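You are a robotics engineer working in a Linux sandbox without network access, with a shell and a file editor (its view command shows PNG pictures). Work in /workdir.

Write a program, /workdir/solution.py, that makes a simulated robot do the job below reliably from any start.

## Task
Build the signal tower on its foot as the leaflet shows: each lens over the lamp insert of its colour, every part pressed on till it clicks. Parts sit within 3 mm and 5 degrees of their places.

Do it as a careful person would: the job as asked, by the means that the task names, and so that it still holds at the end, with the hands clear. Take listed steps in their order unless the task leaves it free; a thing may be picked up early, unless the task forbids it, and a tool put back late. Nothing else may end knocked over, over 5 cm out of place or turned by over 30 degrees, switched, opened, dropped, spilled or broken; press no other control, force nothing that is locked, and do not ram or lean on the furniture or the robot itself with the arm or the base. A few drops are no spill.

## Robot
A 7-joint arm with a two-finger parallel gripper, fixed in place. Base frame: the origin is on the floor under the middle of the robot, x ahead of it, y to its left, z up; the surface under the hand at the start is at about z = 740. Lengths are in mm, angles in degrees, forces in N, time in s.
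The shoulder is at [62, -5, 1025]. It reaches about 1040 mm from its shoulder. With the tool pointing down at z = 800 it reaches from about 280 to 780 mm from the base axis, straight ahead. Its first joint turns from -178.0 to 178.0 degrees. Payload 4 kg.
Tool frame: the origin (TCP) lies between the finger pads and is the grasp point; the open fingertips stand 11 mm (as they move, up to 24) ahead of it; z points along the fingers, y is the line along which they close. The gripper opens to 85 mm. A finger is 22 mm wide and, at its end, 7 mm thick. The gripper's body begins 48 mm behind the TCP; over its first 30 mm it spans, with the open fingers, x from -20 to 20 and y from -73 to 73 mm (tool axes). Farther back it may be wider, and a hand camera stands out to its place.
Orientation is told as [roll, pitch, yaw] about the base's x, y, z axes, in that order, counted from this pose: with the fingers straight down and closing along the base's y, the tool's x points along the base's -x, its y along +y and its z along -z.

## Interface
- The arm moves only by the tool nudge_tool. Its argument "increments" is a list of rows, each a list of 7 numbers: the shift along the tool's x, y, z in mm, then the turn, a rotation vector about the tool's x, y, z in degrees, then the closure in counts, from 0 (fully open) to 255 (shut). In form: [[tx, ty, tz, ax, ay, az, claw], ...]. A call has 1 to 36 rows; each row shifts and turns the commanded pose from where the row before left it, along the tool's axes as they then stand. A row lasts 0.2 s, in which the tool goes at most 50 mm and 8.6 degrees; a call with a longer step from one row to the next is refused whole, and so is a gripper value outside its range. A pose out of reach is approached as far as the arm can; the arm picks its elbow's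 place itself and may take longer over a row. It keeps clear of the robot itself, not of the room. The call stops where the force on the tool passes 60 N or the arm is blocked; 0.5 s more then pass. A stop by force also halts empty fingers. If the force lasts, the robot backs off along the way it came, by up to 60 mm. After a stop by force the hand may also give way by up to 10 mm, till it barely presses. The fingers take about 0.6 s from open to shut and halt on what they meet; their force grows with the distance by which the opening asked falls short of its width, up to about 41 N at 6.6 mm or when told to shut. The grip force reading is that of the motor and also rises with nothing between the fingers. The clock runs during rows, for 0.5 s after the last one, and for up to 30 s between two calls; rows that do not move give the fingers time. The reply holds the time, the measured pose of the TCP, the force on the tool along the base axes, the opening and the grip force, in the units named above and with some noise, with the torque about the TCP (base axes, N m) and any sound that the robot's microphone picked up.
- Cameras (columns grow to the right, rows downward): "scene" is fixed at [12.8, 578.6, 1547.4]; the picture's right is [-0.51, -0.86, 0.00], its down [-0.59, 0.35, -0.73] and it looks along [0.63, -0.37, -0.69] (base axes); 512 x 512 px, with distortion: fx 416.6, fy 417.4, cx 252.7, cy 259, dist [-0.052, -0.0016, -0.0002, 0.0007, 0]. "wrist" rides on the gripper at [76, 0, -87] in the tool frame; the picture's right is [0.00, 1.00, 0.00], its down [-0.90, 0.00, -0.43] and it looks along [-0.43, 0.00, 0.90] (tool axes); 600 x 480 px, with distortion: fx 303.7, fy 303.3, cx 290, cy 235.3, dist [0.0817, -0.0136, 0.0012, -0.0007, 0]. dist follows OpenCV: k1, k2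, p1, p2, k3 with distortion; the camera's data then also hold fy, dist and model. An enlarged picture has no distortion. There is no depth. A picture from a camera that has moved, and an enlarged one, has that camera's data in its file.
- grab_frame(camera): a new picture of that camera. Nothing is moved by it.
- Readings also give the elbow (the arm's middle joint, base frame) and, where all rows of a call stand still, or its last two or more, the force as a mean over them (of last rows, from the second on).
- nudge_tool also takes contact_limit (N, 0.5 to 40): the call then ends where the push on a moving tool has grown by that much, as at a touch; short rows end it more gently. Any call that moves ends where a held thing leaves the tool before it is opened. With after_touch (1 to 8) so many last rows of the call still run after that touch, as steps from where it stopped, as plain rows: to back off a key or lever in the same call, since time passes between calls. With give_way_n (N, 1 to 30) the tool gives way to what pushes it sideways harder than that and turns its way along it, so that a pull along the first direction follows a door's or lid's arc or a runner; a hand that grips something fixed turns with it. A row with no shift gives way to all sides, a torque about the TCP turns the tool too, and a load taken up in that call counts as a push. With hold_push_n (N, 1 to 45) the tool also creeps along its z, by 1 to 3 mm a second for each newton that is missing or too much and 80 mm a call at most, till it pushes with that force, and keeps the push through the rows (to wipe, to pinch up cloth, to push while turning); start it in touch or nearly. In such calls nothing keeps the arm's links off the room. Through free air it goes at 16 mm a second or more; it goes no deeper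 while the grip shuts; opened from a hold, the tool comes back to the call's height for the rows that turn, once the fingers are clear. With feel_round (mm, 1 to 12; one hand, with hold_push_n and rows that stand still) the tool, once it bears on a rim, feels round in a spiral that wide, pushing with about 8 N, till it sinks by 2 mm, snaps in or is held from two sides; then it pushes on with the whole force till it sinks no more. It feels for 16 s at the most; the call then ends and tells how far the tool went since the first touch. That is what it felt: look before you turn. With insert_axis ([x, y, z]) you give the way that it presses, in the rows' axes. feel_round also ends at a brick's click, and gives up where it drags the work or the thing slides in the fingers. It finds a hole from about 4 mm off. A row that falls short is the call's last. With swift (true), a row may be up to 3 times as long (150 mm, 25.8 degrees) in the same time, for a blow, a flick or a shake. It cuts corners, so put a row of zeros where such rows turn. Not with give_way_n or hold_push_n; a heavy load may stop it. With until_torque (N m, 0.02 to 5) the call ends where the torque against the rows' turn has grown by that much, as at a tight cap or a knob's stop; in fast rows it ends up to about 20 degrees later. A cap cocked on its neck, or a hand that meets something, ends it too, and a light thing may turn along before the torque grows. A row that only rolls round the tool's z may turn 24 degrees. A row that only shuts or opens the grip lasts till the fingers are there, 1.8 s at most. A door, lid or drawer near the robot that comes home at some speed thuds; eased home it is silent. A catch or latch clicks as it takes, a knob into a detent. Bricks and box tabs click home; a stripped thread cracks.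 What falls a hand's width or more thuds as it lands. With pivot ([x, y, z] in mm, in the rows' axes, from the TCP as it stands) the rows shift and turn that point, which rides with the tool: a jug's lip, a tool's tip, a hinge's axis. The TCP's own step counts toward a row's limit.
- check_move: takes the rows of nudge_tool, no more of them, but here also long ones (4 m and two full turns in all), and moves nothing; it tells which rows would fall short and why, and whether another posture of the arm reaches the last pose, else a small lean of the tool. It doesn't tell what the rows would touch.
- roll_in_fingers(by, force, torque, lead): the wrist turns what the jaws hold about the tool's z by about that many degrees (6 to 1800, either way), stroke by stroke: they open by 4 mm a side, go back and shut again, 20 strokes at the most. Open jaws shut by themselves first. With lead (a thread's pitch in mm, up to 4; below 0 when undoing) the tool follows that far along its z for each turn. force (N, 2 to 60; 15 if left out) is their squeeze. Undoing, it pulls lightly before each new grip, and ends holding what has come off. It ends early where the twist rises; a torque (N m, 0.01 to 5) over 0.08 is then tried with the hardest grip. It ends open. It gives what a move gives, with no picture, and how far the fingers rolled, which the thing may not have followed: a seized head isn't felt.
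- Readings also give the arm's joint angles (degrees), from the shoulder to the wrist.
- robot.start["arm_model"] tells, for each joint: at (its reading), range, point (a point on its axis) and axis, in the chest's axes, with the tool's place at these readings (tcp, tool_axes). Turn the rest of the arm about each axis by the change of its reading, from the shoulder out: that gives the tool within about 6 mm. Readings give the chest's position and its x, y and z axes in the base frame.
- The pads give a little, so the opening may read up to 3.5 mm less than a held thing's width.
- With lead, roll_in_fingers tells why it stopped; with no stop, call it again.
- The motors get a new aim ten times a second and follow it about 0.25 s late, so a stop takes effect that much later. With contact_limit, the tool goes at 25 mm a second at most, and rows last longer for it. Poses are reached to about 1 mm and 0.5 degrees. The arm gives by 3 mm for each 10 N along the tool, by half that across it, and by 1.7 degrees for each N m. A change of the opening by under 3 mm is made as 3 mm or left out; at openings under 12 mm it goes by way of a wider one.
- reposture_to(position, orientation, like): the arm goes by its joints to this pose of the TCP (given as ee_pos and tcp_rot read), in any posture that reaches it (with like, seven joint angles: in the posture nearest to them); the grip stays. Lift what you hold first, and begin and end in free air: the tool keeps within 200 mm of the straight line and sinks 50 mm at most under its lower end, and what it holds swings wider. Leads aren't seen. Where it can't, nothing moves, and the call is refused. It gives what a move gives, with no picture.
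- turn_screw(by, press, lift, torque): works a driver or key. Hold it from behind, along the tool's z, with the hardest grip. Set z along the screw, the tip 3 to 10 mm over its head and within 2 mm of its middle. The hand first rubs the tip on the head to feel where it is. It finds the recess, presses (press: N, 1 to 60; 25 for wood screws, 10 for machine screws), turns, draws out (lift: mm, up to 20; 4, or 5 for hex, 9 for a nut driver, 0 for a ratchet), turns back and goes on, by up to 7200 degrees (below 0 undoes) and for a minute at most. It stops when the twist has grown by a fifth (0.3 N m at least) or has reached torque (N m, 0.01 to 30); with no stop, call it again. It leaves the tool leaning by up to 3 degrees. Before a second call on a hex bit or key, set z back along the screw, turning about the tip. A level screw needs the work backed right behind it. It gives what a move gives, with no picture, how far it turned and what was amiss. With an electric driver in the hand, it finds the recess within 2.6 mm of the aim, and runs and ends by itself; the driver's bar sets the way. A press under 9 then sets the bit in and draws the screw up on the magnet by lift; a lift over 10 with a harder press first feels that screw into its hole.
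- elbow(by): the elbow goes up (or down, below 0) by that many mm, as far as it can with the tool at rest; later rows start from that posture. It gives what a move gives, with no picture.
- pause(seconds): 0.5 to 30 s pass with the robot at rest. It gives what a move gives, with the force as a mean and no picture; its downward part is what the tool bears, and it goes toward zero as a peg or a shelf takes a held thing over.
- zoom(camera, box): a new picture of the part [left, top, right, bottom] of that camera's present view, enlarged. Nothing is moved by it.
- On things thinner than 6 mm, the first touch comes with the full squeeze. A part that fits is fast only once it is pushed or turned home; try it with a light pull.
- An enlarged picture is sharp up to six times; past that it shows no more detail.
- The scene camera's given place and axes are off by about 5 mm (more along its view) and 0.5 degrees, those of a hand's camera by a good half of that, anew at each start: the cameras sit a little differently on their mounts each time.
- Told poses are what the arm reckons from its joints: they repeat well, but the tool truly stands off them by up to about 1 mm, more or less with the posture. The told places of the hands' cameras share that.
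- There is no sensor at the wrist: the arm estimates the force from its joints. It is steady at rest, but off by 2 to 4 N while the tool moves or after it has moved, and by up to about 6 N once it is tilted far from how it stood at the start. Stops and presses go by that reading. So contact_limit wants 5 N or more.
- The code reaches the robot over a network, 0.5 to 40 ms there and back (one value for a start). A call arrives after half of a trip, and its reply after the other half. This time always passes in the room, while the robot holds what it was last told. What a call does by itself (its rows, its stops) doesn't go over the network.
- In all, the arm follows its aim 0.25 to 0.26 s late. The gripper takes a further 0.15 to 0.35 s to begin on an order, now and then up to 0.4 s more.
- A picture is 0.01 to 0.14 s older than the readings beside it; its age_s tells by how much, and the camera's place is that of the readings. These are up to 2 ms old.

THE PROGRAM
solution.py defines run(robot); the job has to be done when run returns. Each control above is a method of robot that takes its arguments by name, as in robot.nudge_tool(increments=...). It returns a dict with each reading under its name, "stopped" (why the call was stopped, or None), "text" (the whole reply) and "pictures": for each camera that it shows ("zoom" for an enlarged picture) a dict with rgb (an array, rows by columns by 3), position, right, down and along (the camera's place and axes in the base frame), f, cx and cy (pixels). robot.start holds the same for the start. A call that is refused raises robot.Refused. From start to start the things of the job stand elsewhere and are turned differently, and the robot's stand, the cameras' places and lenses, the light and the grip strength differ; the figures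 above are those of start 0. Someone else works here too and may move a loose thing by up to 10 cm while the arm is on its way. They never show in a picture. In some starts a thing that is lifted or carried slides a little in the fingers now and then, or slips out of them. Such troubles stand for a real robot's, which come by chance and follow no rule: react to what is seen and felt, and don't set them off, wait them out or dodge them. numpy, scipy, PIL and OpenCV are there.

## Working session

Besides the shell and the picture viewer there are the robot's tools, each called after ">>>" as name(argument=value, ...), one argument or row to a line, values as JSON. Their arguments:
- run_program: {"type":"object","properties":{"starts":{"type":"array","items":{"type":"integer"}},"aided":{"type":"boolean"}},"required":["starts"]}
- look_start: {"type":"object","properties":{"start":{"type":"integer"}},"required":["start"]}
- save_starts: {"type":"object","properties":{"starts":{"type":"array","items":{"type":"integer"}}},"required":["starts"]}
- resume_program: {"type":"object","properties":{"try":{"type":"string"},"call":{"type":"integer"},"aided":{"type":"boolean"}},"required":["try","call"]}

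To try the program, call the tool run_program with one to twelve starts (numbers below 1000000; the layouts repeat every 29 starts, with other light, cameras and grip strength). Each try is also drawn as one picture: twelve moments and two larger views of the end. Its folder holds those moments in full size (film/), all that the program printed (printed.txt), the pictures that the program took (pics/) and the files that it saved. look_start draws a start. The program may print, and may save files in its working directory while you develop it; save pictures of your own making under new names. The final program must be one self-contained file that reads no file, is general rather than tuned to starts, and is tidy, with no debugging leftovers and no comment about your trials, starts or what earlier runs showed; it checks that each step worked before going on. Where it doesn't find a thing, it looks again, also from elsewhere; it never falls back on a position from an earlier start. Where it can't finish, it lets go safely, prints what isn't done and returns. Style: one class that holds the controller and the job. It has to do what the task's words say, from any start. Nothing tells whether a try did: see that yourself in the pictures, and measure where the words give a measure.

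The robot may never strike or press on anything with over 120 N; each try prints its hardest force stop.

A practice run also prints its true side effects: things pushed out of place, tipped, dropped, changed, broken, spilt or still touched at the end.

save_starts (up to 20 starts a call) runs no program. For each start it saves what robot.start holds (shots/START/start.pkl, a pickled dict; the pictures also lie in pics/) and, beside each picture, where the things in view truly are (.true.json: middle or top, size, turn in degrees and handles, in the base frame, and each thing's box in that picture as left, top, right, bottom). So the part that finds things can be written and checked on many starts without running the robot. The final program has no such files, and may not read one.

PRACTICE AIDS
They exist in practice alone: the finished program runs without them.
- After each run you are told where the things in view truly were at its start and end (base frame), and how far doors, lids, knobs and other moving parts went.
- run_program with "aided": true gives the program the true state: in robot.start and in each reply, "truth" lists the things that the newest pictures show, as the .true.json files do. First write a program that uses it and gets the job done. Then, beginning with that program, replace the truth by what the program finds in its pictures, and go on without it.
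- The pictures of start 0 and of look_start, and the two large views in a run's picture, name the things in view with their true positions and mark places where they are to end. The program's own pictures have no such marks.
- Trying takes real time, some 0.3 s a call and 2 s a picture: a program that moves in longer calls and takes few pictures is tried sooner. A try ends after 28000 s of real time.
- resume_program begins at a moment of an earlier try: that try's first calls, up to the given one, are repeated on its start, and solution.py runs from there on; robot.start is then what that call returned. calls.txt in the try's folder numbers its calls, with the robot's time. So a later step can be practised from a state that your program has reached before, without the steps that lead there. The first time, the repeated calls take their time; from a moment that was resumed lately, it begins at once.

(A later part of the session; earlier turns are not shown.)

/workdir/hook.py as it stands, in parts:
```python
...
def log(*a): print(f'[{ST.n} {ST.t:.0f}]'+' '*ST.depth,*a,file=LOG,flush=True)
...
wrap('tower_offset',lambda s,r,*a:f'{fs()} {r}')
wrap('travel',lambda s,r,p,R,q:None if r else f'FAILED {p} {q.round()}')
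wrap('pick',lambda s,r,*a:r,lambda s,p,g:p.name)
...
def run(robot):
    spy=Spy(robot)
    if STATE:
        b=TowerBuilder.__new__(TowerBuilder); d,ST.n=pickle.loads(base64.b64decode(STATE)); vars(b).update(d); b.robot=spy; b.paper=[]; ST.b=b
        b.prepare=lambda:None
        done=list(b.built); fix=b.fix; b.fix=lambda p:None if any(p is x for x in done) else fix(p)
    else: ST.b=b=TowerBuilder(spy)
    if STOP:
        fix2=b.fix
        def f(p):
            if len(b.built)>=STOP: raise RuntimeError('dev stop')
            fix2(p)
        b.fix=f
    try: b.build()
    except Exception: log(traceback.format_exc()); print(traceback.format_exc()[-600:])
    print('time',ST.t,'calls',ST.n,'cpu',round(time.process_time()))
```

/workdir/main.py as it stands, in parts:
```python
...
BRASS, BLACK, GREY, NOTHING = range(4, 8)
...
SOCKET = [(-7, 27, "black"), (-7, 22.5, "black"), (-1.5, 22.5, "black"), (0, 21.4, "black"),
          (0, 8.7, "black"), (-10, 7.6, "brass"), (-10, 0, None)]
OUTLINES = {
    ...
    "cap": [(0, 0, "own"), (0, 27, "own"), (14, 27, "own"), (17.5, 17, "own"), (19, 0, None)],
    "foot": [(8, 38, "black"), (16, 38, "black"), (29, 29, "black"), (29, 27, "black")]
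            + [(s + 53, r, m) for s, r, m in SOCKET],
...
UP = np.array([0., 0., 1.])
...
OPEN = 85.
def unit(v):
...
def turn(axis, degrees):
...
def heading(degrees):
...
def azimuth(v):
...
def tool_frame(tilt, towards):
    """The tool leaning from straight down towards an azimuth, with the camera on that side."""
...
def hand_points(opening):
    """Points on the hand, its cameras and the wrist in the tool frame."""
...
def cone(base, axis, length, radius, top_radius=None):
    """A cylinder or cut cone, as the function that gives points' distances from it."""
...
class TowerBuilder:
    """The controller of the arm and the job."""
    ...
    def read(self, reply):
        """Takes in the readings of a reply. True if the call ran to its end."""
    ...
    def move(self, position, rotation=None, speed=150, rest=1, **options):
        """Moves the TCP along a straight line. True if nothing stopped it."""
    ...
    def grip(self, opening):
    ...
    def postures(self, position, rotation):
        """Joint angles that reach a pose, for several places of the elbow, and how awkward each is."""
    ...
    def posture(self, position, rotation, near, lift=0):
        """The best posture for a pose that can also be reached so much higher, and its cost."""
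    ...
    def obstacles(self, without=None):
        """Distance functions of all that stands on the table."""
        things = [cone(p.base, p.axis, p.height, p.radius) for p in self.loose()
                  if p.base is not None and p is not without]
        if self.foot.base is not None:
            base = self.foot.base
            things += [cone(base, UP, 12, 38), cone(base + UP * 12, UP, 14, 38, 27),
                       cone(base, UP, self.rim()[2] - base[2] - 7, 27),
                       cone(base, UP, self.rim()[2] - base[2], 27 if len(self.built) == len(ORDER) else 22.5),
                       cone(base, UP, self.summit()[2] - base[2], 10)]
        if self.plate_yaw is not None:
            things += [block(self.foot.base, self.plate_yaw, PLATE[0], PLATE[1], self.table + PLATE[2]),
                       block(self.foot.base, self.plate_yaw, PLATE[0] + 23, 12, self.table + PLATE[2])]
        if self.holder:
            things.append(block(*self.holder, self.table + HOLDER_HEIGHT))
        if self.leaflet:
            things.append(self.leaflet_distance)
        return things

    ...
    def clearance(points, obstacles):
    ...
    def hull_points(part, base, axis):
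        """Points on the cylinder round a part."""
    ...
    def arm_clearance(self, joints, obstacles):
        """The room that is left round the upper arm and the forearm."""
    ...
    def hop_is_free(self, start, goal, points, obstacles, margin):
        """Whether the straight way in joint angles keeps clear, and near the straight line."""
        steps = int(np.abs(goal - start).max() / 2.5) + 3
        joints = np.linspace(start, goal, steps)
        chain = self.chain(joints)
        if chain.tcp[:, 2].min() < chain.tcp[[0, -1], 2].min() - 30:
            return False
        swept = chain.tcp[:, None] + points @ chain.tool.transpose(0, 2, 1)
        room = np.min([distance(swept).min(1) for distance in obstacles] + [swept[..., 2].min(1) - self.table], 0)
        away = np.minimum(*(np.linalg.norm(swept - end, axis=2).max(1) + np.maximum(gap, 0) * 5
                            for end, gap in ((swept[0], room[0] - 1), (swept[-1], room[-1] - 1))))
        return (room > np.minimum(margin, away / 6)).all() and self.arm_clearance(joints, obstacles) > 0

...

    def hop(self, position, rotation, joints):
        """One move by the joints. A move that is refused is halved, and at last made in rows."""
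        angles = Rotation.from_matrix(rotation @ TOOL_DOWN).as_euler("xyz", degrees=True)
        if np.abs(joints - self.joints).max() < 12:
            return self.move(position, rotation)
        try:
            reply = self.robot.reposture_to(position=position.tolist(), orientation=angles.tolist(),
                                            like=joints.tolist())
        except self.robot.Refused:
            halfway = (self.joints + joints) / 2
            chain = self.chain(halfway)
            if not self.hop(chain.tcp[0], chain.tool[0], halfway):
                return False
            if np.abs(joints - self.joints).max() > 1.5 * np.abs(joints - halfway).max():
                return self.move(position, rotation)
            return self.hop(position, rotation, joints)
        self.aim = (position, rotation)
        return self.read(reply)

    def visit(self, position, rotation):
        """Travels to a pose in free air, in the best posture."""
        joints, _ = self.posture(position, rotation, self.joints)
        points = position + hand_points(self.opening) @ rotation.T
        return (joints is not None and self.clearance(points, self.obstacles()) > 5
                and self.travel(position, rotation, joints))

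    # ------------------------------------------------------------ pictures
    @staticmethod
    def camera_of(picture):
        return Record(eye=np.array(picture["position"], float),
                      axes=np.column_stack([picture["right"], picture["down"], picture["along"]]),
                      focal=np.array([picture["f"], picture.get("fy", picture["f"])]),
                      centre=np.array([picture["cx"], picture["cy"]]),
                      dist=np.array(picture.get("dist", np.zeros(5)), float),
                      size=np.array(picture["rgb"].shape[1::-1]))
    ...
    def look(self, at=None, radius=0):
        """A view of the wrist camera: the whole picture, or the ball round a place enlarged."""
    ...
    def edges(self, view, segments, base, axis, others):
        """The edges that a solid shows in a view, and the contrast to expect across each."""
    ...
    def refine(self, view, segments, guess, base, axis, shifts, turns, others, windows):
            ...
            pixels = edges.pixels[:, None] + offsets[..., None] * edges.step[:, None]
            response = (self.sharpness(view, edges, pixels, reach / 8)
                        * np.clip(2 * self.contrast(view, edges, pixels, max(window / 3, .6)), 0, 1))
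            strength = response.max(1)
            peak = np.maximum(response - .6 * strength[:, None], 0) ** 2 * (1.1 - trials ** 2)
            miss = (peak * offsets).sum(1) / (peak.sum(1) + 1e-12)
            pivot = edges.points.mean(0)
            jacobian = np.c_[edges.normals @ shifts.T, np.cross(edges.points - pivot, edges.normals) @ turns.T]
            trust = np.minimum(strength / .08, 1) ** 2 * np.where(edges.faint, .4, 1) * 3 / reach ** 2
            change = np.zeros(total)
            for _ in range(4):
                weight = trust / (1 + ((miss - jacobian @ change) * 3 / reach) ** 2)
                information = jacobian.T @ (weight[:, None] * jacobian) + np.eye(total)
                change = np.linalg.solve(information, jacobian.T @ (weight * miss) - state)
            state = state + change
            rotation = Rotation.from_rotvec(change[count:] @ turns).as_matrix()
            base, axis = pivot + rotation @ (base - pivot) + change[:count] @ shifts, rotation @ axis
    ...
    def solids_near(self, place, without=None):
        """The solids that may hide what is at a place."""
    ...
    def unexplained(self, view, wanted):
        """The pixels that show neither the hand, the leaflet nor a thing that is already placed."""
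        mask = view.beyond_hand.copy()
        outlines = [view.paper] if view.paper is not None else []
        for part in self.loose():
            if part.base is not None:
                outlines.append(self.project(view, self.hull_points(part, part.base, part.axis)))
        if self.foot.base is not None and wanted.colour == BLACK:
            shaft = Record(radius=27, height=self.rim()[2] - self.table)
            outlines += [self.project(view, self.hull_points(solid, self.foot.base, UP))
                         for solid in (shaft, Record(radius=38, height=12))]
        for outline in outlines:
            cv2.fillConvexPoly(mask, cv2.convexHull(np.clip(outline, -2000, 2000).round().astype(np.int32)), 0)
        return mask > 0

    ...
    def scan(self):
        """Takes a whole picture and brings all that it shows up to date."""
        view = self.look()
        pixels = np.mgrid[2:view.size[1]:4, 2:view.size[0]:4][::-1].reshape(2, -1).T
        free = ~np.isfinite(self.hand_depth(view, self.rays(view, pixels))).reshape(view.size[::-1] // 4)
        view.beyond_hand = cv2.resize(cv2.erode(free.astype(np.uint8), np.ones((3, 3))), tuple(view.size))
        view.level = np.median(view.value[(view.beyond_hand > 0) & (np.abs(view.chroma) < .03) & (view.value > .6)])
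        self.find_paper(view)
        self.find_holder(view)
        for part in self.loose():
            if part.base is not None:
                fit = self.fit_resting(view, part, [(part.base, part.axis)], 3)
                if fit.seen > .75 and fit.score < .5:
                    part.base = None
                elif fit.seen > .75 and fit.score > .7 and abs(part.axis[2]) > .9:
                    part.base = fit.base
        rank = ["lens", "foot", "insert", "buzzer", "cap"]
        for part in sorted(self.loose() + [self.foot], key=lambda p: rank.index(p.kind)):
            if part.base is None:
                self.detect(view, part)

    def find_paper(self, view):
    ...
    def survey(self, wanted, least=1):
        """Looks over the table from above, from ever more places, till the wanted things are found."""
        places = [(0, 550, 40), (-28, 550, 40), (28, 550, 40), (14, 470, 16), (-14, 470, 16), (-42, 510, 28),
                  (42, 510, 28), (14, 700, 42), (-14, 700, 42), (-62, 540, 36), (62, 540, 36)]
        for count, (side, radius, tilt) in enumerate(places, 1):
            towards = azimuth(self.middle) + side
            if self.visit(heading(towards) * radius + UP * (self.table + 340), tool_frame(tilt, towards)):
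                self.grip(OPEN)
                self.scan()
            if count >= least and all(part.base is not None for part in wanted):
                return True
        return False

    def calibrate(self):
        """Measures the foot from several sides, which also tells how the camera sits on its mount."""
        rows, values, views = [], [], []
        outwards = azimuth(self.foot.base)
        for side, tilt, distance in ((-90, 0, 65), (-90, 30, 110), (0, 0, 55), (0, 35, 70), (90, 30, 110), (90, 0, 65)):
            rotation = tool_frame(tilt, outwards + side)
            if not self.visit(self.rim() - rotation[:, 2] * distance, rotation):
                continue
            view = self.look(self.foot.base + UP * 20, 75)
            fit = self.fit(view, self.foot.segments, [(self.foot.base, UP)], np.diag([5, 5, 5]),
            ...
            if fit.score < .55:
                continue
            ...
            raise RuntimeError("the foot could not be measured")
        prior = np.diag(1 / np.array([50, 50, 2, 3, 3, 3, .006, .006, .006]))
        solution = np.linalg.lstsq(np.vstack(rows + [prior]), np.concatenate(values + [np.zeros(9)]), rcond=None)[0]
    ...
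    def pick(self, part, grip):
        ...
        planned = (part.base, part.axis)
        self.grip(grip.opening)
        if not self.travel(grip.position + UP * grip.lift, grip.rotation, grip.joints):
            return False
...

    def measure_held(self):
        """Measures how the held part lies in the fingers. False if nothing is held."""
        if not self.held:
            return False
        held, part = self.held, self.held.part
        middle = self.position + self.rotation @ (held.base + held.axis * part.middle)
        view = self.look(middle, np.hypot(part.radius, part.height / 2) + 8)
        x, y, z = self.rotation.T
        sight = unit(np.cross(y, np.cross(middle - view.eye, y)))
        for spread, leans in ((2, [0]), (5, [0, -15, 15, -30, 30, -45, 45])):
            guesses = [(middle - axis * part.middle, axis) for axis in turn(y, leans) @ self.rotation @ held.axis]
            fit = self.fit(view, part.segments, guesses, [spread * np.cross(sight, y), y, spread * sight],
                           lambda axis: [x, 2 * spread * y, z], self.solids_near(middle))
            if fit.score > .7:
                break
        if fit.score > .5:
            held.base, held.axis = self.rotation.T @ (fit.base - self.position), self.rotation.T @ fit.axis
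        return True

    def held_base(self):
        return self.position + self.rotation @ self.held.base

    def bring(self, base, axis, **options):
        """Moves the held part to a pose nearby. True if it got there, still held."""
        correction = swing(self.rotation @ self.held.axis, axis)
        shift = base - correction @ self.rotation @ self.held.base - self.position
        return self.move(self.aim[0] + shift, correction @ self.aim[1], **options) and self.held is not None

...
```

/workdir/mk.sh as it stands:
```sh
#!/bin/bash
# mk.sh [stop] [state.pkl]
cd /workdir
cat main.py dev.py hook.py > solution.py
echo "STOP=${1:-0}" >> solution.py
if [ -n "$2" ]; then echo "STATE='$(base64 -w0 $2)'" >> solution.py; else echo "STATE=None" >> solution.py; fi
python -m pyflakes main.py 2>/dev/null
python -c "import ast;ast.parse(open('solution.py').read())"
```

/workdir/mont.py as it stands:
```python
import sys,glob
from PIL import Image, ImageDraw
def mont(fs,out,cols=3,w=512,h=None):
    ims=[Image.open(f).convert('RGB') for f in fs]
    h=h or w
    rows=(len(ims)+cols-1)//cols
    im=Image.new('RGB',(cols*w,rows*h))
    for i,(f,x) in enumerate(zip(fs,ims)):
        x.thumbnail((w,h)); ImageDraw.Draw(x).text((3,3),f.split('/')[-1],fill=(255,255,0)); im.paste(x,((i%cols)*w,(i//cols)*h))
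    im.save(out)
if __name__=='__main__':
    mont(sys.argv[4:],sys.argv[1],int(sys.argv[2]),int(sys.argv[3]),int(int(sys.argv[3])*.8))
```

View /workdir/tmp/m1.png

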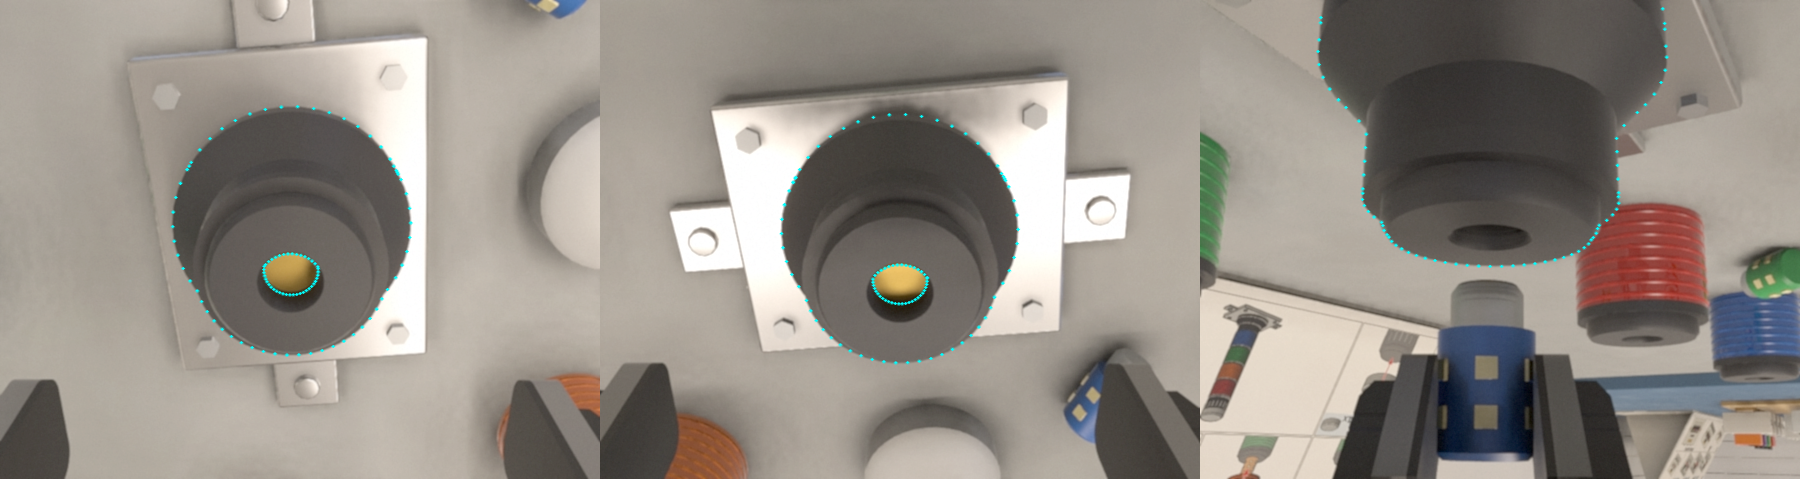

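```bash
cd /workdir && python - <<'EOF'
s=open('main.py').read()
s=s.replace('''(0, 8.7, "black"), (-10, 7.6, "brass"), (-10, 0, None)]''','''(0, 8.7, "black"), (-9.5, 7.6, "brass"), (-9.5, 0, None)]''')
s=s.replace('''[(8, 38, "black"), (16, 38, "black"), (29, 29, "black"), (29, 27, "black")]''','''[(8, 38, "black"), (16, 38, "black"), (28, 27, "black")]''')
s=s.replace("cone(base, UP, 12, 38), cone(base + UP * 12, UP, 14, 38, 27)","cone(base, UP, 16, 38), cone(base + UP * 16, UP, 12, 38, 27)")
s=s.replace("Record(radius=38, height=12)","Record(radius=38, height=16)")
s=s.replace("np.where(edges.faint, .4, 1) * 3 / reach ** 2","np.where(edges.faint | (edges.channel == BRASS), 1, 3) / reach ** 2")
s=s.replace("[50, 50, 2, 3, 3, 3,","[50, 50, 1, 3, 3, 3,")
old=s[s.index("        away = np.minimum("):s.index("    def hop(self")]
new='''        away = np.minimum(*(np.linalg.norm(swept - swept[end], axis=2).max(1) + 5 * room[end] for end in (0, -1)))
        return (room > np.clip(away / 6, 0, margin)).all() and self.arm_clearance(joints, obstacles) > 0

    def ways_up(self, position, rotation, joints):
        """Ways to get clear from a pose: straight up by some height, then back from the shoulder."""
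        ways = []
        for height in (0, 40, 90, 150, 220, 300):
            if height:
                raised, _ = self.postures(position + UP * height, rotation)
                apart = np.abs(raised - joints).max(1)
                if not len(raised) or apart.min() > 35:
                    break
                joints = raised[apart.argmin()]
            ways += [Record(height=height, joints=joints, back=joints - lean * np.eye(7)[1], cost=height + 16 * lean)
                     for lean in (0, 7, 14, 24) if not lean or joints[1] - lean > -5]
        return ways

    def travel(self, position, rotation, joints, opening=None):
        """Goes to a pose in a given posture, as high as needed; an empty hand is set to an opening."""
        points = hand_points(self.opening)
        if self.held:
            points = np.vstack([points, self.hull_points(self.held.part, self.held.base, self.held.axis)])
        elif opening is not None:
            points = np.vstack([points, hand_points(opening)])[::2]
        obstacles = self.obstacles()
        ends = [[way for way in self.ways_up(*end) if self.hop_is_free(way.joints, way.back, points, obstacles, 0)]
                for end in ((self.position, self.rotation, self.joints), (position, rotation, joints))]
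        for up, down in sorted(product(*ends), key=lambda pair: pair[0].cost + pair[1].cost):
            if self.hop_is_free(up.back, down.back, points, obstacles, 22):
                break
        else:
            return False
        if up.height and not self.move(self.aim[0] + UP * up.height):
            return False
        if opening is not None:
            self.grip(opening)
        for way in (up, down):
            chain = self.chain(way.back)
            if way.cost > way.height and not self.hop(chain.tcp[0], chain.tool[0], way.back):
                return False
        return (self.hop(position + UP * down.height, rotation, down.joints)
                and (not down.height or self.move(position, rotation)))

'''
s=s.replace(old,new)
old=s[s.index("    def visit("):s.index("    # ------------------------------------------------------------ pictures")]
new='''    def visit(self, position, rotation):
        """Travels with the hand open to a pose in free air, in the best posture."""
        joints, _ = self.posture(position, rotation, self.joints)
        points = position + hand_points(OPEN) @ rotation.T
        return (joints is not None and self.clearance(points, self.obstacles()) > 5
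                and self.travel(position, rotation, joints, OPEN))

'''
s=s.replace(old,new)
s=s.replace('''                self.grip(OPEN)
                self.scan()''','''                self.scan()''')
s=s.replace('''        self.grip(grip.opening)
        if not self.travel(grip.position + UP * grip.lift, grip.rotation, grip.joints):''','''        if not self.travel(grip.position + UP * grip.lift, grip.rotation, grip.joints, grip.opening):''')
s=s.replace('''        if part.base is None:
            self.scan()
        if part.base is None and not''','''        if part.base is None and self.visit(self.position + UP * 60, self.rotation):
            self.scan()
        if part.base is None and not''')
old=s[s.index("    def measure_held("):s.index("    def held_base(")]
new='''    def measure_held(self):
        """Measures how the held part lies in the fingers, where it may have slid. False if it is gone."""
        if not self.held:
            return False
        held, part = self.held, self.held.part
        x, y, z = self.rotation.T
        for _ in range(2):
            base, axis = self.held_base(), self.rotation @ held.axis
            middle = base + axis * part.middle
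            view = self.look(middle, np.hypot(part.radius, part.height / 2) + 8)
            sight = unit(np.cross(y, np.cross(middle - view.eye, y)))
            others = self.solids_near(middle)
            fit = near = self.fit(view, part.segments, [(base, axis)], [2 * np.cross(sight, y), y, 2 * sight],
                                  lambda _: [x, 3 * y, z], others)
            if near.score < .62:
                guesses = [(middle - slide * (UP - y * y[2]) - leaning * part.middle, leaning)
                           for slide in (0, 9, 18, 27) for leaning in turn(y, np.arange(-45, 46, 15)) @ axis]
                far = self.fit(view, part.segments, guesses, [4 * np.cross(sight, y), y, 5 * sight],
                               lambda _: [2 * x, 10 * y, 2 * z], others)
                fit = far if far.score > near.score + .08 else near
            if fit.score > .4:
                held.base, held.axis = self.rotation.T @ (fit.base - self.position), self.rotation.T @ fit.axis
            if fit is near:
                break
        return True

'''
s=s.replace(old,new)
open('main.py','w').write(s)
EOF
cat > tmp/t_first.py <<'EOF'
exec(open('off1.py').read().split("if __name__")[0])
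class F2(Fake):
    Refused=ValueError
for n in range(29):
    r=F2(n);b=TowerBuilder(r);log=[]
    b.move=lambda p,*a,**k:log.append(('move',p.round())) or True
    b.hop=lambda p,R,q:log.append(('hop',q.round())) or True
    b.grip=lambda o:None
    a=azimuth(b.middle);t=time.time()
    ok=b.visit(heading(a)*550+UP*1080,tool_frame(40,a))
    if len(log)!=1: print(n,b.joints.round(),ok,log,round(time.time()-t,1))
EOF
python tmp/t_first.py; ./mk.sh 0
```

```text
9 [-42.  27. -78.  86.  27.  88. 144.] True [('move', array([ 445.,   54., 1123.])), ('hop', array([-15.,   1.,   0., 113.,  -4.,  26.,   5.]))] 0.0
10 [-29.  24. -68.  80.  22.  90. 142.] True [('move', array([ 448.,  107., 1147.])), ('hop', array([ 17.,   1.,   0., 113.,   4.,  26.,  -6.]))] 0.0
11 [-37.  23. -66.  89.  21.  82. 150.] True [('hop', array([-20.,  -1.,   0., 107.,  -4.,  34.,   6.])), ('move', array([ 526., -161., 1080.]))] 0.0
14 [-40.  36. -89.  82.  36.  96. 136.] True [('move', array([ 456.,   58., 1137.])), ('hop', array([-33.,   2.,   0., 112.,  -8.,  26.,  11.]))] 0.0
25 [-41.  36. -89.  82.  36.  96. 137.] True [('move', array([ 457.,   52., 1137.])), ('hop', array([-37.,   2.,   0., 112.,  -9.,  26.,  12.]))] 0.0
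```

>>> run_program(
  starts=[0,13,17,23],
  aided=true,
)

```text
start 0: the program ran to its end; ended at 8 s after 1 calls; force stops 0; side effects: none; picture: runs/022_start0/film.png
truly, at the start (base frame, mm): blue lamp insert middle [573.0, 230.0, 750.0], turned -118.0 degrees; blue tower lens middle [495.0, 408.0, 765.0], turned 66.0 degrees; green lamp insert middle [730.0, -92.0, 750.0], turned -19.0 degrees; green tower lens middle [506.0, 239.0, 765.0], turned -67.0 degrees; orange lamp insert middle [686.0, 261.0, 758.0], turned -108.0 degrees; orange tower lens middle [679.0, 625.0, 765.0], turned -111.0 degrees; red lamp insert middle [517.0, 89.0, 750.0], turned 118.0 degrees; red tower lens middle [652.0, 510.0, 765.0], turned -79.0 degrees; black tower buzzer middle [699.0, 171.0, 758.0], turned 99.0 degrees; grey tower cap middle [792.0, 59.0, 749.0], turned -37.0 degrees; insert holder middle [610.0, 60.0, 748.0], turned -90.0 degrees
truly, at the end (base frame, mm): blue lamp insert middle [573.0, 230.0, 750.0], turned -118.0 degrees; blue tower lens middle [495.0, 408.0, 765.0], turned 66.0 degrees; green lamp insert middle [730.0, -92.0, 750.0], turned -19.0 degrees; green tower lens middle [506.0, 239.0, 765.0], turned -67.0 degrees; orange lamp insert middle [686.0, 261.0, 758.0], turned -108.0 degrees; orange tower lens middle [679.0, 625.0, 765.0], turned -111.0 degrees; red lamp insert middle [517.0, 89.0, 750.0], turned 118.0 degrees; red tower lens middle [652.0, 510.0, 765.0], turned -79.0 degrees; black tower buzzer middle [699.0, 171.0, 758.0], turned 99.0 degrees; grey tower cap middle [792.0, 59.0, 749.0], turned -37.0 degrees; insert holder middle [610.0, 60.0, 748.0], turned -90.0 degrees
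self.survey([self.foot], least=3):
           ~~~~~~~~~~~^^^^^^^^^^^^^^^^^^^^^^
  File "solution.py", line 875, in survey
    if self.visit(heading(towards) * radius + UP * (self.table + 340), tool_frame(tilt, towards)):
       ~~~~~~~~~~^^^^^^^^^^^^^^^^^^^^^^^^^^^^^^^^^^^^^^^^^^^^^^^^^^^^^^^^^^^^^^^^^^^^^^^^^^^^^^^^
  File "solution.py", line 481, in visit
    and self.travel(position, rotation, joints, OPEN))
        ~~~~~~~~~~~^^^^^^^^^^^^^^^^^^^^^^^^^^^^^^^^^^
  File "solution.py", line 1329, in g
    s=fmt(self,r,*a,**k)
TypeError: <lambda>() takes 5 positional arguments but 6 were given

time 8.1 calls 1 cpu 0

start 13: the program ran to its end; ended at 8 s after 1 calls; force stops 0; side effects: none; picture: runs/022_start13/film.png
truly, at the start (base frame, mm): blue lamp insert middle [443.0, -234.0, 750.0], turned 45.0 degrees; blue tower lens middle [866.0, -122.0, 765.0], turned 53.0 degrees; green lamp insert middle [344.0, -231.0, 750.0], turned -98.0 degrees; green tower lens middle [724.0, -299.0, 765.0], turned 102.0 degrees; orange lamp insert middle [468.0, -283.0, 750.0], turned -164.0 degrees; orange tower lens middle [730.0, -32.0, 765.0], turned 78.0 degrees; red lamp insert middle [573.0, -104.0, 750.0], turned 50.0 degrees; red tower lens middle [572.0, 80.0, 765.0], turned -35.0 degrees; black tower buzzer middle [402.0, -553.0, 758.0], turned -31.0 degrees; grey tower cap middle [578.0, -353.0, 749.0], turned -39.0 degrees; insert holder middle [458.0, -358.0, 748.0], turned -134.0 degrees
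truly, at the end (base frame, mm): blue lamp insert middle [443.0, -234.0, 750.0], turned 45.0 degrees; blue tower lens middle [866.0, -122.0, 765.0], turned 53.0 degrees; green lamp insert middle [344.0, -231.0, 750.0], turned -98.0 degrees; green tower lens middle [724.0, -299.0, 765.0], turned 102.0 degrees; orange lamp insert middle [468.0, -283.0, 750.0], turned -164.0 degrees; orange tower lens middle [730.0, -32.0, 765.0], turned 78.0 degrees; red lamp insert middle [573.0, -104.0, 750.0], turned 50.0 degrees; red tower lens middle [572.0, 80.0, 765.0], turned -35.0 degrees; black tower buzzer middle [402.0, -553.0, 758.0], turned -31.0 degrees; grey tower cap middle [578.0, -353.0, 749.0], turned -39.0 degrees; insert holder middle [458.0, -358.0, 748.0], turned -134.0 degrees
self.survey([self.foot], least=3):
           ~~~~~~~~~~~^^^^^^^^^^^^^^^^^^^^^^
  File "solution.py", line 875, in survey
    if self.visit(heading(towards) * radius + UP * (self.table + 340), tool_frame(tilt, towards)):
       ~~~~~~~~~~^^^^^^^^^^^^^^^^^^^^^^^^^^^^^^^^^^^^^^^^^^^^^^^^^^^^^^^^^^^^^^^^^^^^^^^^^^^^^^^^
  File "solution.py", line 481, in visit
    and self.travel(position, rotation, joints, OPEN))
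        ~~~~~~~~~~~^^^^^^^^^^^^^^^^^^^^^^^^^^^^^^^^^^
  File "solution.py", line 1329, in g
    s=fmt(self,r,*a,**k)
TypeError: <lambda>() takes 5 positional arguments but 6 were given

time 7.9 calls 1 cpu 0

start 17: the program ran to its end; ended at 8 s after 1 calls; force stops 0; side effects: none; picture: runs/022_start17/film.png
truly, at the start (base frame, mm): blue lamp insert middle [476.0, -49.0, 750.0], turned -146.0 degrees; blue tower lens middle [604.0, 242.0, 765.0], turned 83.0 degrees; green lamp insert middle [630.0, 51.0, 758.0], turned 168.0 degrees; green tower lens middle [693.0, 419.0, 765.0], turned -125.0 degrees; orange lamp insert middle [697.0, -122.0, 750.0], turned 7.0 degrees; orange tower lens middle [685.0, 217.0, 765.0], turned 172.0 degrees; red lamp insert middle [707.0, 70.0, 750.0], turned -4.0 degrees; red tower lens middle [477.0, 46.0, 765.0], turned 63.0 degrees; black tower buzzer middle [765.0, 102.0, 758.0], turned -94.0 degrees; grey tower cap middle [801.0, -95.0, 749.0], turned 44.0 degrees; insert holder middle [610.0, -140.0, 748.0], turned -90.0 degrees
truly, at the end (base frame, mm): blue lamp insert middle [476.0, -49.0, 750.0], turned -146.0 degrees; blue tower lens middle [604.0, 242.0, 765.0], turned 83.0 degrees; green lamp insert middle [630.0, 51.0, 758.0], turned 168.0 degrees; green tower lens middle [693.0, 419.0, 765.0], turned -125.0 degrees; orange lamp insert middle [697.0, -122.0, 750.0], turned 7.0 degrees; orange tower lens middle [685.0, 217.0, 765.0], turned 172.0 degrees; red lamp insert middle [707.0, 70.0, 750.0], turned -4.0 degrees; red tower lens middle [477.0, 46.0, 765.0], turned 63.0 degrees; black tower buzzer middle [765.0, 102.0, 758.0], turned -94.0 degrees; grey tower cap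 middle [801.0, -95.0, 749.0], turned 44.0 degrees
self.survey([self.foot], least=3):
           ~~~~~~~~~~~^^^^^^^^^^^^^^^^^^^^^^
  File "solution.py", line 875, in survey
    if self.visit(heading(towards) * radius + UP * (self.table + 340), tool_frame(tilt, towards)):
       ~~~~~~~~~~^^^^^^^^^^^^^^^^^^^^^^^^^^^^^^^^^^^^^^^^^^^^^^^^^^^^^^^^^^^^^^^^^^^^^^^^^^^^^^^^
  File "solution.py", line 481, in visit
    and self.travel(position, rotation, joints, OPEN))
        ~~~~~~~~~~~^^^^^^^^^^^^^^^^^^^^^^^^^^^^^^^^^^
  File "solution.py", line 1329, in g
    s=fmt(self,r,*a,**k)
TypeError: <lambda>() takes 5 positional arguments but 6 were given

time 8.4 calls 1 cpu 0

start 23: the program ran to its end; ended at 7 s after 1 calls; force stops 0; side effects: none; picture: runs/022_start23/film.png
truly, at the start (base frame, mm): blue lamp insert middle [614.0, 204.0, 750.0], turned 59.0 degrees; blue tower lens middle [719.0, 633.0, 765.0], turned 178.0 degrees; green lamp insert middle [736.0, -95.0, 750.0], turned -74.0 degrees; green tower lens middle [730.0, 423.0, 765.0], turned 110.0 degrees; orange lamp insert middle [534.0, 181.0, 750.0], turned 126.0 degrees; orange tower lens middle [532.0, 487.0, 765.0], turned 87.0 degrees; red lamp insert middle [599.0, 164.0, 750.0], turned 87.0 degrees; red tower lens middle [622.0, 354.0, 765.0], turned -168.0 degrees; black tower buzzer middle [752.0, 6.0, 758.0], turned 64.0 degrees; grey tower cap middle [804.0, 314.0, 749.0], turned -24.0 degrees
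truly, at the end (base frame, mm): blue lamp insert middle [614.0, 204.0, 750.0], turned 59.0 degrees; blue tower lens middle [719.0, 633.0, 765.0], turned 178.0 degrees; green lamp insert middle [736.0, -95.0, 750.0], turned -74.0 degrees; green tower lens middle [730.0, 423.0, 765.0], turned 110.0 degrees; orange lamp insert middle [534.0, 181.0, 750.0], turned 126.0 degrees; orange tower lens middle [532.0, 487.0, 765.0], turned 87.0 degrees; red lamp insert middle [599.0, 164.0, 750.0], turned 87.0 degrees; red tower lens middle [622.0, 354.0, 765.0], turned -168.0 degrees; black tower buzzer middle [752.0, 6.0, 758.0], turned 64.0 degrees; grey tower cap middle [804.0, 314.0, 749.0], turned -24.0 degrees; insert holder middle [660.0, 10.0, 748.0], turned -90.0 degrees
self.survey([self.foot], least=3):
           ~~~~~~~~~~~^^^^^^^^^^^^^^^^^^^^^^
  File "solution.py", line 875, in survey
    if self.visit(heading(towards) * radius + UP * (self.table + 340), tool_frame(tilt, towards)):
       ~~~~~~~~~~^^^^^^^^^^^^^^^^^^^^^^^^^^^^^^^^^^^^^^^^^^^^^^^^^^^^^^^^^^^^^^^^^^^^^^^^^^^^^^^^
  File "solution.py", line 481, in visit
    and self.travel(position, rotation, joints, OPEN))
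        ~~~~~~~~~~~^^^^^^^^^^^^^^^^^^^^^^^^^^^^^^^^^^
  File "solution.py", line 1329, in g
    s=fmt(self,r,*a,**k)
TypeError: <lambda>() takes 5 positional arguments but 6 were given

time 7.2 calls 1 cpu 0
```

```bash
cd /workdir; cat > summ.sh <<'EOF'
#!/bin/bash
for d in "$@"; do echo "## $d"; grep -h "calibrate\|REFUSED\|FAILED\|LOST\|pop\|thud\|-> False\|-> None\|tower False\|Traceback\|Error\|60 N" $d/log.txt | sed 's/np.float64//g;s/array//g' | cut -c1-${W:-150} | head -${N:-14}; done
EOF
chmod +x summ.sh; ./summ.sh runs/022*
```

```text
## runs/022_start0
[1 8] Traceback (most recent call last):
TypeError: <lambda>() takes 5 positional arguments but 6 were given
## runs/022_start13
[1 8] Traceback (most recent call last):
TypeError: <lambda>() takes 5 positional arguments but 6 were given
## runs/022_start17
[1 8] Traceback (most recent call last):
TypeError: <lambda>() takes 5 positional arguments but 6 were given
## runs/022_start23
[1 7] Traceback (most recent call last):
TypeError: <lambda>() takes 5 positional arguments but 6 were given
```

```bash
cd /workdir && python - <<'EOF'
s=open('hook.py').read()
s=s.replace("lambda s,r,p,R,q:None if r","lambda s,r,p,R,q,*a:None if r")
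s=s.replace("            s=fmt(self,r,*a,**k)\n","            try: s=fmt(self,r,*a,**k)\n            except Exception as e: s=f'HOOK {e!r}'\n")
s=s.replace("print(traceback.format_exc()[-600:])","print(traceback.format_exc()[-150:])")
open('hook.py','w').write(s)
EOF
./mk.sh 0; rm -rf runs/022*
```

```text
(no output)
```

>>> run_program(
  starts=[0,13,17],
  aided=true,
)

```text
start 0: the program ran to its end; ended at 612 s after 426 calls; force stops 0; side effects: none; picture: runs/023_start0/film.png
truly, at the start (base frame, mm): blue lamp insert middle [573.0, 230.0, 750.0], turned -118.0 degrees; blue tower lens middle [495.0, 408.0, 765.0], turned 66.0 degrees; green lamp insert middle [730.0, -92.0, 750.0], turned -19.0 degrees; green tower lens middle [506.0, 239.0, 765.0], turned -67.0 degrees; orange lamp insert middle [686.0, 261.0, 758.0], turned -108.0 degrees; orange tower lens middle [679.0, 625.0, 765.0], turned -111.0 degrees; red lamp insert middle [517.0, 89.0, 750.0], turned 118.0 degrees; red tower lens middle [652.0, 510.0, 765.0], turned -79.0 degrees; black tower buzzer middle [699.0, 171.0, 758.0], turned 99.0 degrees; grey tower cap middle [792.0, 59.0, 749.0], turned -37.0 degrees; insert holder middle [610.0, 60.0, 748.0], turned -90.0 degrees
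truly, at the end (base frame, mm): blue tower lens middle [640.0, 300.0, 811.0], turned 55.0 degrees; green tower lens middle [640.0, 300.0, 854.0], turned -69.0 degrees; orange tower lens middle [640.0, 300.0, 897.0], turned -127.0 degrees; red tower lens middle [640.0, 300.0, 940.0], turned -94.0 degrees; black tower buzzer middle [640.0, 300.0, 977.0], turned 115.0 degrees; grey tower cap middle [640.0, 300.0, 998.0], turned -7.0 degrees; insert holder middle [610.0, 60.0, 748.0], turned -90.0 degrees
The tower is built; every part has clicked home.
time 611.6 calls 425 cpu 63

start 13: the program ran to its end; ended at 572 s after 469 calls; force stops 0; side effects: none; picture: runs/023_start13/film.png
truly, at the start (base frame, mm): blue lamp insert middle [443.0, -234.0, 750.0], turned 45.0 degrees; blue tower lens middle [866.0, -122.0, 765.0], turned 53.0 degrees; green lamp insert middle [344.0, -231.0, 750.0], turned -98.0 degrees; green tower lens middle [724.0, -299.0, 765.0], turned 102.0 degrees; orange lamp insert middle [468.0, -283.0, 750.0], turned -164.0 degrees; orange tower lens middle [730.0, -32.0, 765.0], turned 78.0 degrees; red lamp insert middle [573.0, -104.0, 750.0], turned 50.0 degrees; red tower lens middle [572.0, 80.0, 765.0], turned -35.0 degrees; black tower buzzer middle [402.0, -553.0, 758.0], turned -31.0 degrees; grey tower cap middle [578.0, -353.0, 749.0], turned -39.0 degrees; insert holder middle [458.0, -358.0, 748.0], turned -134.0 degrees
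truly, at the end (base frame, mm): blue tower lens middle [629.0, -205.0, 811.0], turned 54.0 degrees; green tower lens middle [629.0, -205.0, 854.0], turned 116.0 degrees; orange lamp insert middle [468.0, -283.0, 750.0], turned -164.0 degrees; orange tower lens middle [730.0, -32.0, 765.0], turned 78.0 degrees; red lamp insert middle [573.0, -104.0, 750.0], turned 50.0 degrees; red tower lens middle [572.0, 80.0, 765.0], turned -35.0 degrees; black tower buzzer middle [402.0, -553.0, 758.0], turned -31.0 degrees; grey tower cap middle [405.0, -172.0, 749.0], turned -42.0 degrees; insert holder middle [458.0, -358.0, 748.0], turned -134.0 degrees
Stopped: the orange insert did not click home. Not mounted: orange insert, orange lens, red insert, red lens, black buzzer, grey cap.
time 571.6 calls 463 cpu 73

start 17: the program ran to its end; ended at 627 s after 469 calls; force stops 0; side effects: none; picture: runs/023_start17/film.png
truly, at the start (base frame, mm): blue lamp insert middle [476.0, -49.0, 750.0], turned -146.0 degrees; blue tower lens middle [604.0, 242.0, 765.0], turned 83.0 degrees; green lamp insert middle [630.0, 51.0, 758.0], turned 168.0 degrees; green tower lens middle [693.0, 419.0, 765.0], turned -125.0 degrees; orange lamp insert middle [697.0, -122.0, 750.0], turned 7.0 degrees; orange tower lens middle [685.0, 217.0, 765.0], turned 172.0 degrees; red lamp insert middle [707.0, 70.0, 750.0], turned -4.0 degrees; red tower lens middle [477.0, 46.0, 765.0], turned 63.0 degrees; black tower buzzer middle [765.0, 102.0, 758.0], turned -94.0 degrees; grey tower cap middle [801.0, -95.0, 749.0], turned 44.0 degrees; insert holder middle [610.0, -140.0, 748.0], turned -90.0 degrees
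truly, at the end (base frame, mm): blue tower lens middle [640.0, 100.0, 811.0], turned 84.0 degrees; green tower lens middle [640.0, 100.0, 854.0], turned -141.0 degrees; orange tower lens middle [640.0, 100.0, 898.0], turned 172.0 degrees; red lamp insert middle [707.0, 70.0, 750.0], turned -4.0 degrees; red tower lens middle [477.0, 46.0, 765.0], turned 63.0 degrees; black tower buzzer middle [592.0, 215.0, 758.0], turned -80.0 degrees; grey tower cap middle [614.0, 273.0, 749.0], turned 72.0 degrees
Stopped: the grey cap could not be put down. Not mounted: red insert, red lens, black buzzer, grey cap.
time 627.0 calls 469 cpu 78
```

```bash
cd /workdir; ./summ.sh $(ls -d runs/* | tail -3)
```

```text
## runs/023_start0
[19 45] calibrate -> foot [641.1 299.4 740.2] shift [ 2.3  1.8 -4.9] turn [-0.13, -0.16, -0.03] plate 90 leaflet (([797.1, 527.7, 740. ]), (18.2187427
[178 274]   lower [431.7 420.3 750.2] tower False tilt 10 q [47. 49. -2. 71.  0. 69. -5.]
[280 413]  press -> False sc 0.37/0.90 [2.6 5.1 0.6] tilt 5.6 
[295 437]     REFUSED reposture_to [  -2.   48.    0.   97. -100.   83.  -34.] it found no way there; nothing moved
[305 454]      .nudge 7 at [635.4 279.2 938.2] err [ 0.3 -0.2 -0.3] F [-2.7, -2.2, -1.1] w 19.6 HEARD pop 
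[348 513]      .nudge 6 at [648.9 296.6 989.5] err [ 2.6 -4.3  5.2] F [-1.24, -4.57, 25.56] w 23.9 HEARD pop 
## runs/023_start13
[18 47] calibrate -> foot [ 630.3 -204.3  739.9] shift [-0.4 -0.8  0. ] turn [-0.19, 0.3, -0.49] plate 46 leaflet (([ 968. , -123.5,  740. ]), (-45.39
[35 80]  pick -> False 
[46 91]     REFUSED reposture_to [ 0. 43.  0. 91. 54. 50. 68.] it found no way there; nothing moved
[47 95]     REFUSED reposture_to [ 0. 43.  0. 91. 54. 50. 68.] it found no way there; nothing moved
[74 133]  pick -> False 
[112 186]  pick -> False 
[123 198]     REFUSED reposture_to [-34.  39.   0.  89. -40.  45. -90.] it found no way there; nothing moved
[123 198]     REFUSED reposture_to [-12.  32.   0. 108. -80. -13. -31.] it found no way there; nothing moved
[125 203]     REFUSED reposture_to [-34.  39.   0.  89. -40.  45. -90.] it found no way there; nothing moved
[125 203]     REFUSED reposture_to [-23.  36.   1.  99. -59.  16. -61.] it found no way there; nothing moved
[152 238]  pick -> False 
[192 284]  pick -> False 
[203 298]   lower [ 405.3 -171.3  739.9] tower False tilt 0 q [-26.  29.   0. 116.  -0.  35.  -3.]
[224 320]   lower [ 405.3 -171.3  739.9] tower False tilt 0 q [-26.  29.   1. 116.  -1.  36.  -2.]
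## runs/023_start17
[18 55] calibrate -> foot [640.1  98.2 740.7] shift [ 0.8 -1.   0.9] turn [-0.18, -0.11, -0.24] plate 90 leaflet (([892.7, 348.6, 740. ]), (16.2857585
[110 196]   lower [516.1 -81.7 750.7] tower False tilt 1 q [-12.  34.  -2. 103.   1.  44.  90.]
[141 234]   lower -> False [-0.1  0.3 19.6] 
[268 405]  pick -> False 
[279 417]   travel -> FAILED [620.5 277.8 831.9] [26. 48.  0. 74. -1. 49.  4.] 
[294 436]   lower [621.2 276.6 740.7] tower False tilt 10 q [26. 48. -0. 75. -0. 47.  3.]
[314 458]   lower [621.2 276.6 740.7] tower False tilt 0 q [26. 54. -0. 62.  0. 64.  4.]
[335 480]   lower [621.2 276.6 740.7] tower False tilt 0 q [26. 54. -1. 61.  1. 65.  3.]
[356 502]   lower [621.2 276.6 740.7] tower False tilt 0 q [26. 54. -1. 61.  1. 65.  3.]
[376 523]   lower [621.2 276.6 740.7] tower False tilt 0 q [25. 54. -2. 61.  1. 64.  3.]
[397 546]   lower [621.2 276.6 740.7] tower False tilt 0 q [26. 54. -0. 61.  0. 65.  3.]
[417 568]   lower [621.2 276.6 740.7] tower False tilt 0 q [26. 54. -1. 61.  1. 65.  3.]
[438 590]   lower [621.2 276.6 740.7] tower False tilt 0 q [26. 54. -1. 62.  1. 64.  3.]
[453 606]  pick -> False 
```

```bash
cd /workdir && f=runs/023_start0/log.txt; awk -F'[][ ]' '($2>=277 && $2<=284)||($2>=293 && $2<=318)||($2>=344 && $2<=356)' $f | grep -v "scan ->" | cut -c1-150
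```

```text
[277 408]     .nudge 1 at [634.4 295.9 960.4] err [ 0.1 -0.1  0.1] F [-1.27, -1.84, -0.21] w 29.5  
[278 409]  press red insert
[279 413]     .repost [28. 44.  0. 49.  1. 77. -8.] dq 1.0 err [-0.4  0.  -0.7]  
[280 413]  press -> False sc 0.37/0.90 [2.6 5.1 0.6] tilt 5.6 
[281 414]    .nudge 1 at [ 647.1  301.7 1002.2] err [-0.3  0.  -0.4] F [-1.35, 0.0, -1.52] w 85.3  
[284 416]  inspect -> red insert sc 0.88/1.00 [633.8 295.5 932.5] [0.8, 0.6, 0.0] TERR [ 0.8 -0.1  0.6] 
[284 416]  plan_grip -> red insert pos [649.9 314.6 953.9] tilt 15 q [  31.   56.  -15.   31. -153.  -94.   -1.] cost 276 open 36 lean -90.0 base [24.
[284 416]  pick red insert
[293 436]     .nudge 1 at [649.2 314.5 954. ] err [-0.7 -0.1 -0.2] F [-0.76, -0.85, -0.76] w 19.6  
[295 437]   measure_held -> sc 0.80/1.00 base [23.7 -1.3 22.6] lean -89.8 y 0.1 TERR [ 0.7 -1.   0.4] 
[295 437]  pick -> True 
[295 437]  put 
[295 437]     REFUSED reposture_to [  -2.   48.    0.   97. -100.   83.  -34.] it found no way there; nothing moved
[296 442]     .repost [  14.   53.   -9.   63. -125.   -7.  -18.] dq 2.0 err [-0.   0.1  0.1]  
[297 448]     .repost [  -2.   48.    0.   97. -100.   83.  -34.] dq 1.0 err [-0.3  0.2  0.7]  
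[299 449]   tower_offset -> sc 0.71/0.26 [0.1 0.3 0. ] 
[299 449]   lower [641.2 299.7 912.2] tower True tilt 90 q [  -3.   59.   -1.   96. -100.   84.  -25.]
[300 449]    measure_held -> sc 0.77/0.88 base [23.8 -0.9 21.4] lean -89.8 y 0.3 TERR [ 0.5 -0.5 -0. ] 
[302 451]    measure_held -> sc 0.74/0.84 base [23.8 -1.2 21.4] lean -89.8 y 0.3 TERR [ 1.  -0.8 -0. ] 
[304 452]    measure_held -> sc 0.68/0.72 base [23.7 -0.8 21.1] lean -89.8 y 0.3 TERR [ 0.8 -1.1  0.9] 
[305 454]      .nudge 7 at [635.4 279.2 938.2] err [ 0.3 -0.2 -0.3] F [-2.7, -2.2, -1.1] w 19.6 HEARD pop 
[305 454]   lower -> True [ 0.2 -0.4  2.2] 
[306 455]     .nudge 1 at [635.3 279.2 938.1] err [ 0.2 -0.2 -0.4] F [-2.44, -2.14, -1.79] w 30.4 HEARD snap 
[307 456]  press red insert
[309 464]     .repost [28. 46.  0. 29.  1. 95. -8.] dq 2.0 err [ 0.1  0.2 -0.7]  
[312 467]     .nudge 1 at [ 647.2  301.3 1003. ] err [-0.2 -0.4  0.4] F [0.09, -0.14, -0.65] w 0.0  
[313 468]   push 27 give [0.09, 0.05, 0.83] F0 [-0.4  0.5 -0.5] tilt 10
[314 471]      .nudge 11 at [647.1 301.5 972.9] err [ 2.2  1.1 17.6] F [-1.72, 0.71, 18.76] w 0.0 HEARD snap 
[315 473]      .nudge 6 at [646.9 301.4 972.9] err [0.5 0.3 6.4] F [-1.48, 0.45, 26.28] w 0.0  
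[316 475]      .nudge 9 at [648.2 301.7 977.4] err [ -1.8  -1.4 -23.8] F [-1.44, 0.38, -1.3] w 0.0  
[317 476]  press -> True sc 0.68/0.91 [0.3 0.9 2.6] tilt 1.4 
[317 476] fix ===== red lens
[317 476]  plan_grip -> red lens pos [650.6 508.1 774.8] tilt 20 q [40. 63.  0. 45. -2. 52.  6.] cost 37 open 70 lean 20.0 base [-9.7  0.  33.3] y 0 
[317 476]  pick red lens
[318 478]     .nudge 1 at [ 647.7  301.4 1017.4] err [-0.5 -0.3  0. ] F [-1.13, 0.24, -0.96] w 70.4  
[345 506]     .nudge 1 at [ 647.3  301.3 1020.6] err [-0.1 -0.4 -0. ] F [-1.24, -1.14, -2.38] w 24.8  
[346 508]   push 27 give [0.08, 0.04, 0.83] F0 [-0.9 -0.5 -0.7] tilt 10
[347 511]      .nudge 11 at [646.9 301.2 990.9] err [ 1.6  0.6 17.6] F [-0.89, -0.95, 18.4] w 24.8 HEARD snap 
[348 513]      .nudge 6 at [648.9 296.6 989.5] err [ 2.6 -4.3  5.2] F [-1.24, -4.57, 25.56] w 23.9 HEARD pop 
[349 515]      .nudge 9 at [647.4 301.8 996.3] err [ -4.2   3.7 -21.6] F [-2.0, -1.1, -1.0] w 25.2 HEARD snap stopped in row 7: the held thing left th
[350 516]   push 27 give [0.08, 0.04, 0.83] F0 [-1.8 -1.1 -1.5] tilt 10
[351 519]      .nudge 11 at [646.8 301.4 990.3] err [ 1.5  0.8 17.1] F [-1.98, -1.41, 19.08] w 22.4  
[352 520]      .nudge 5 at [646.7 301.5 990.3] err [0.4 0.4 5.4] F [-2.77, -2.37, 24.79] w 22.8  
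[353 523]      .nudge 9 at [647.5 302.5 995.3] err [ -1.8  -0.4 -22.2] F [-1.28, -1.49, -1.25] w 24.8  
[354 524]  press -> True sc 0.85/1.00 [-0.5 -0.3  1.6] tilt 0.2 
[354 524] fix ===== black buzzer
[354 524]  plan_grip -> black buzzer pos [700.9 170.3 766.1] tilt 10 q [15. 53.  0. 66. -0. 51.  0.] cost 40 open 70 lean 10.0 base [-4.8  0.  25.4] y
[354 524]  pick black buzzer
[355 526]     .nudge 1 at [ 646.8  302.2 1035.6] err [-0.7 -0.3  0.3] F [-1.45, -1.12, -1.68] w 70.0  
[356 527]     .repost [15. 45.  0. 53. -0. 72.  0.] dq 0.0 err [-0.2 -0.4 -0.1]  
```

```bash
cd /workdir && python mont.py tmp/m1.png 3 600 runs/023_start0/f0{280,299,304}.jpg runs/023_start13/s00{02,06}.jpg runs/023_start17/s0002.jpg; ls runs/023_start13/*.pkl runs/023_start17/*.pkl
```

```text
runs/023_start13/fits.pkl
runs/023_start13/state0030.pkl
runs/023_start13/state0069.pkl
runs/023_start13/state0106.pkl
runs/023_start13/state0147.pkl
runs/023_start13/state0185.pkl
runs/023_start17/fits.pkl
runs/023_start17/state0031.pkl
runs/023_start17/state0064.pkl
runs/023_start17/state0097.pkl
runs/023_start17/state0160.pkl
runs/023_start17/state0198.pkl
runs/023_start17/state0229.pkl
runs/023_start17/state0262.pkl
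```

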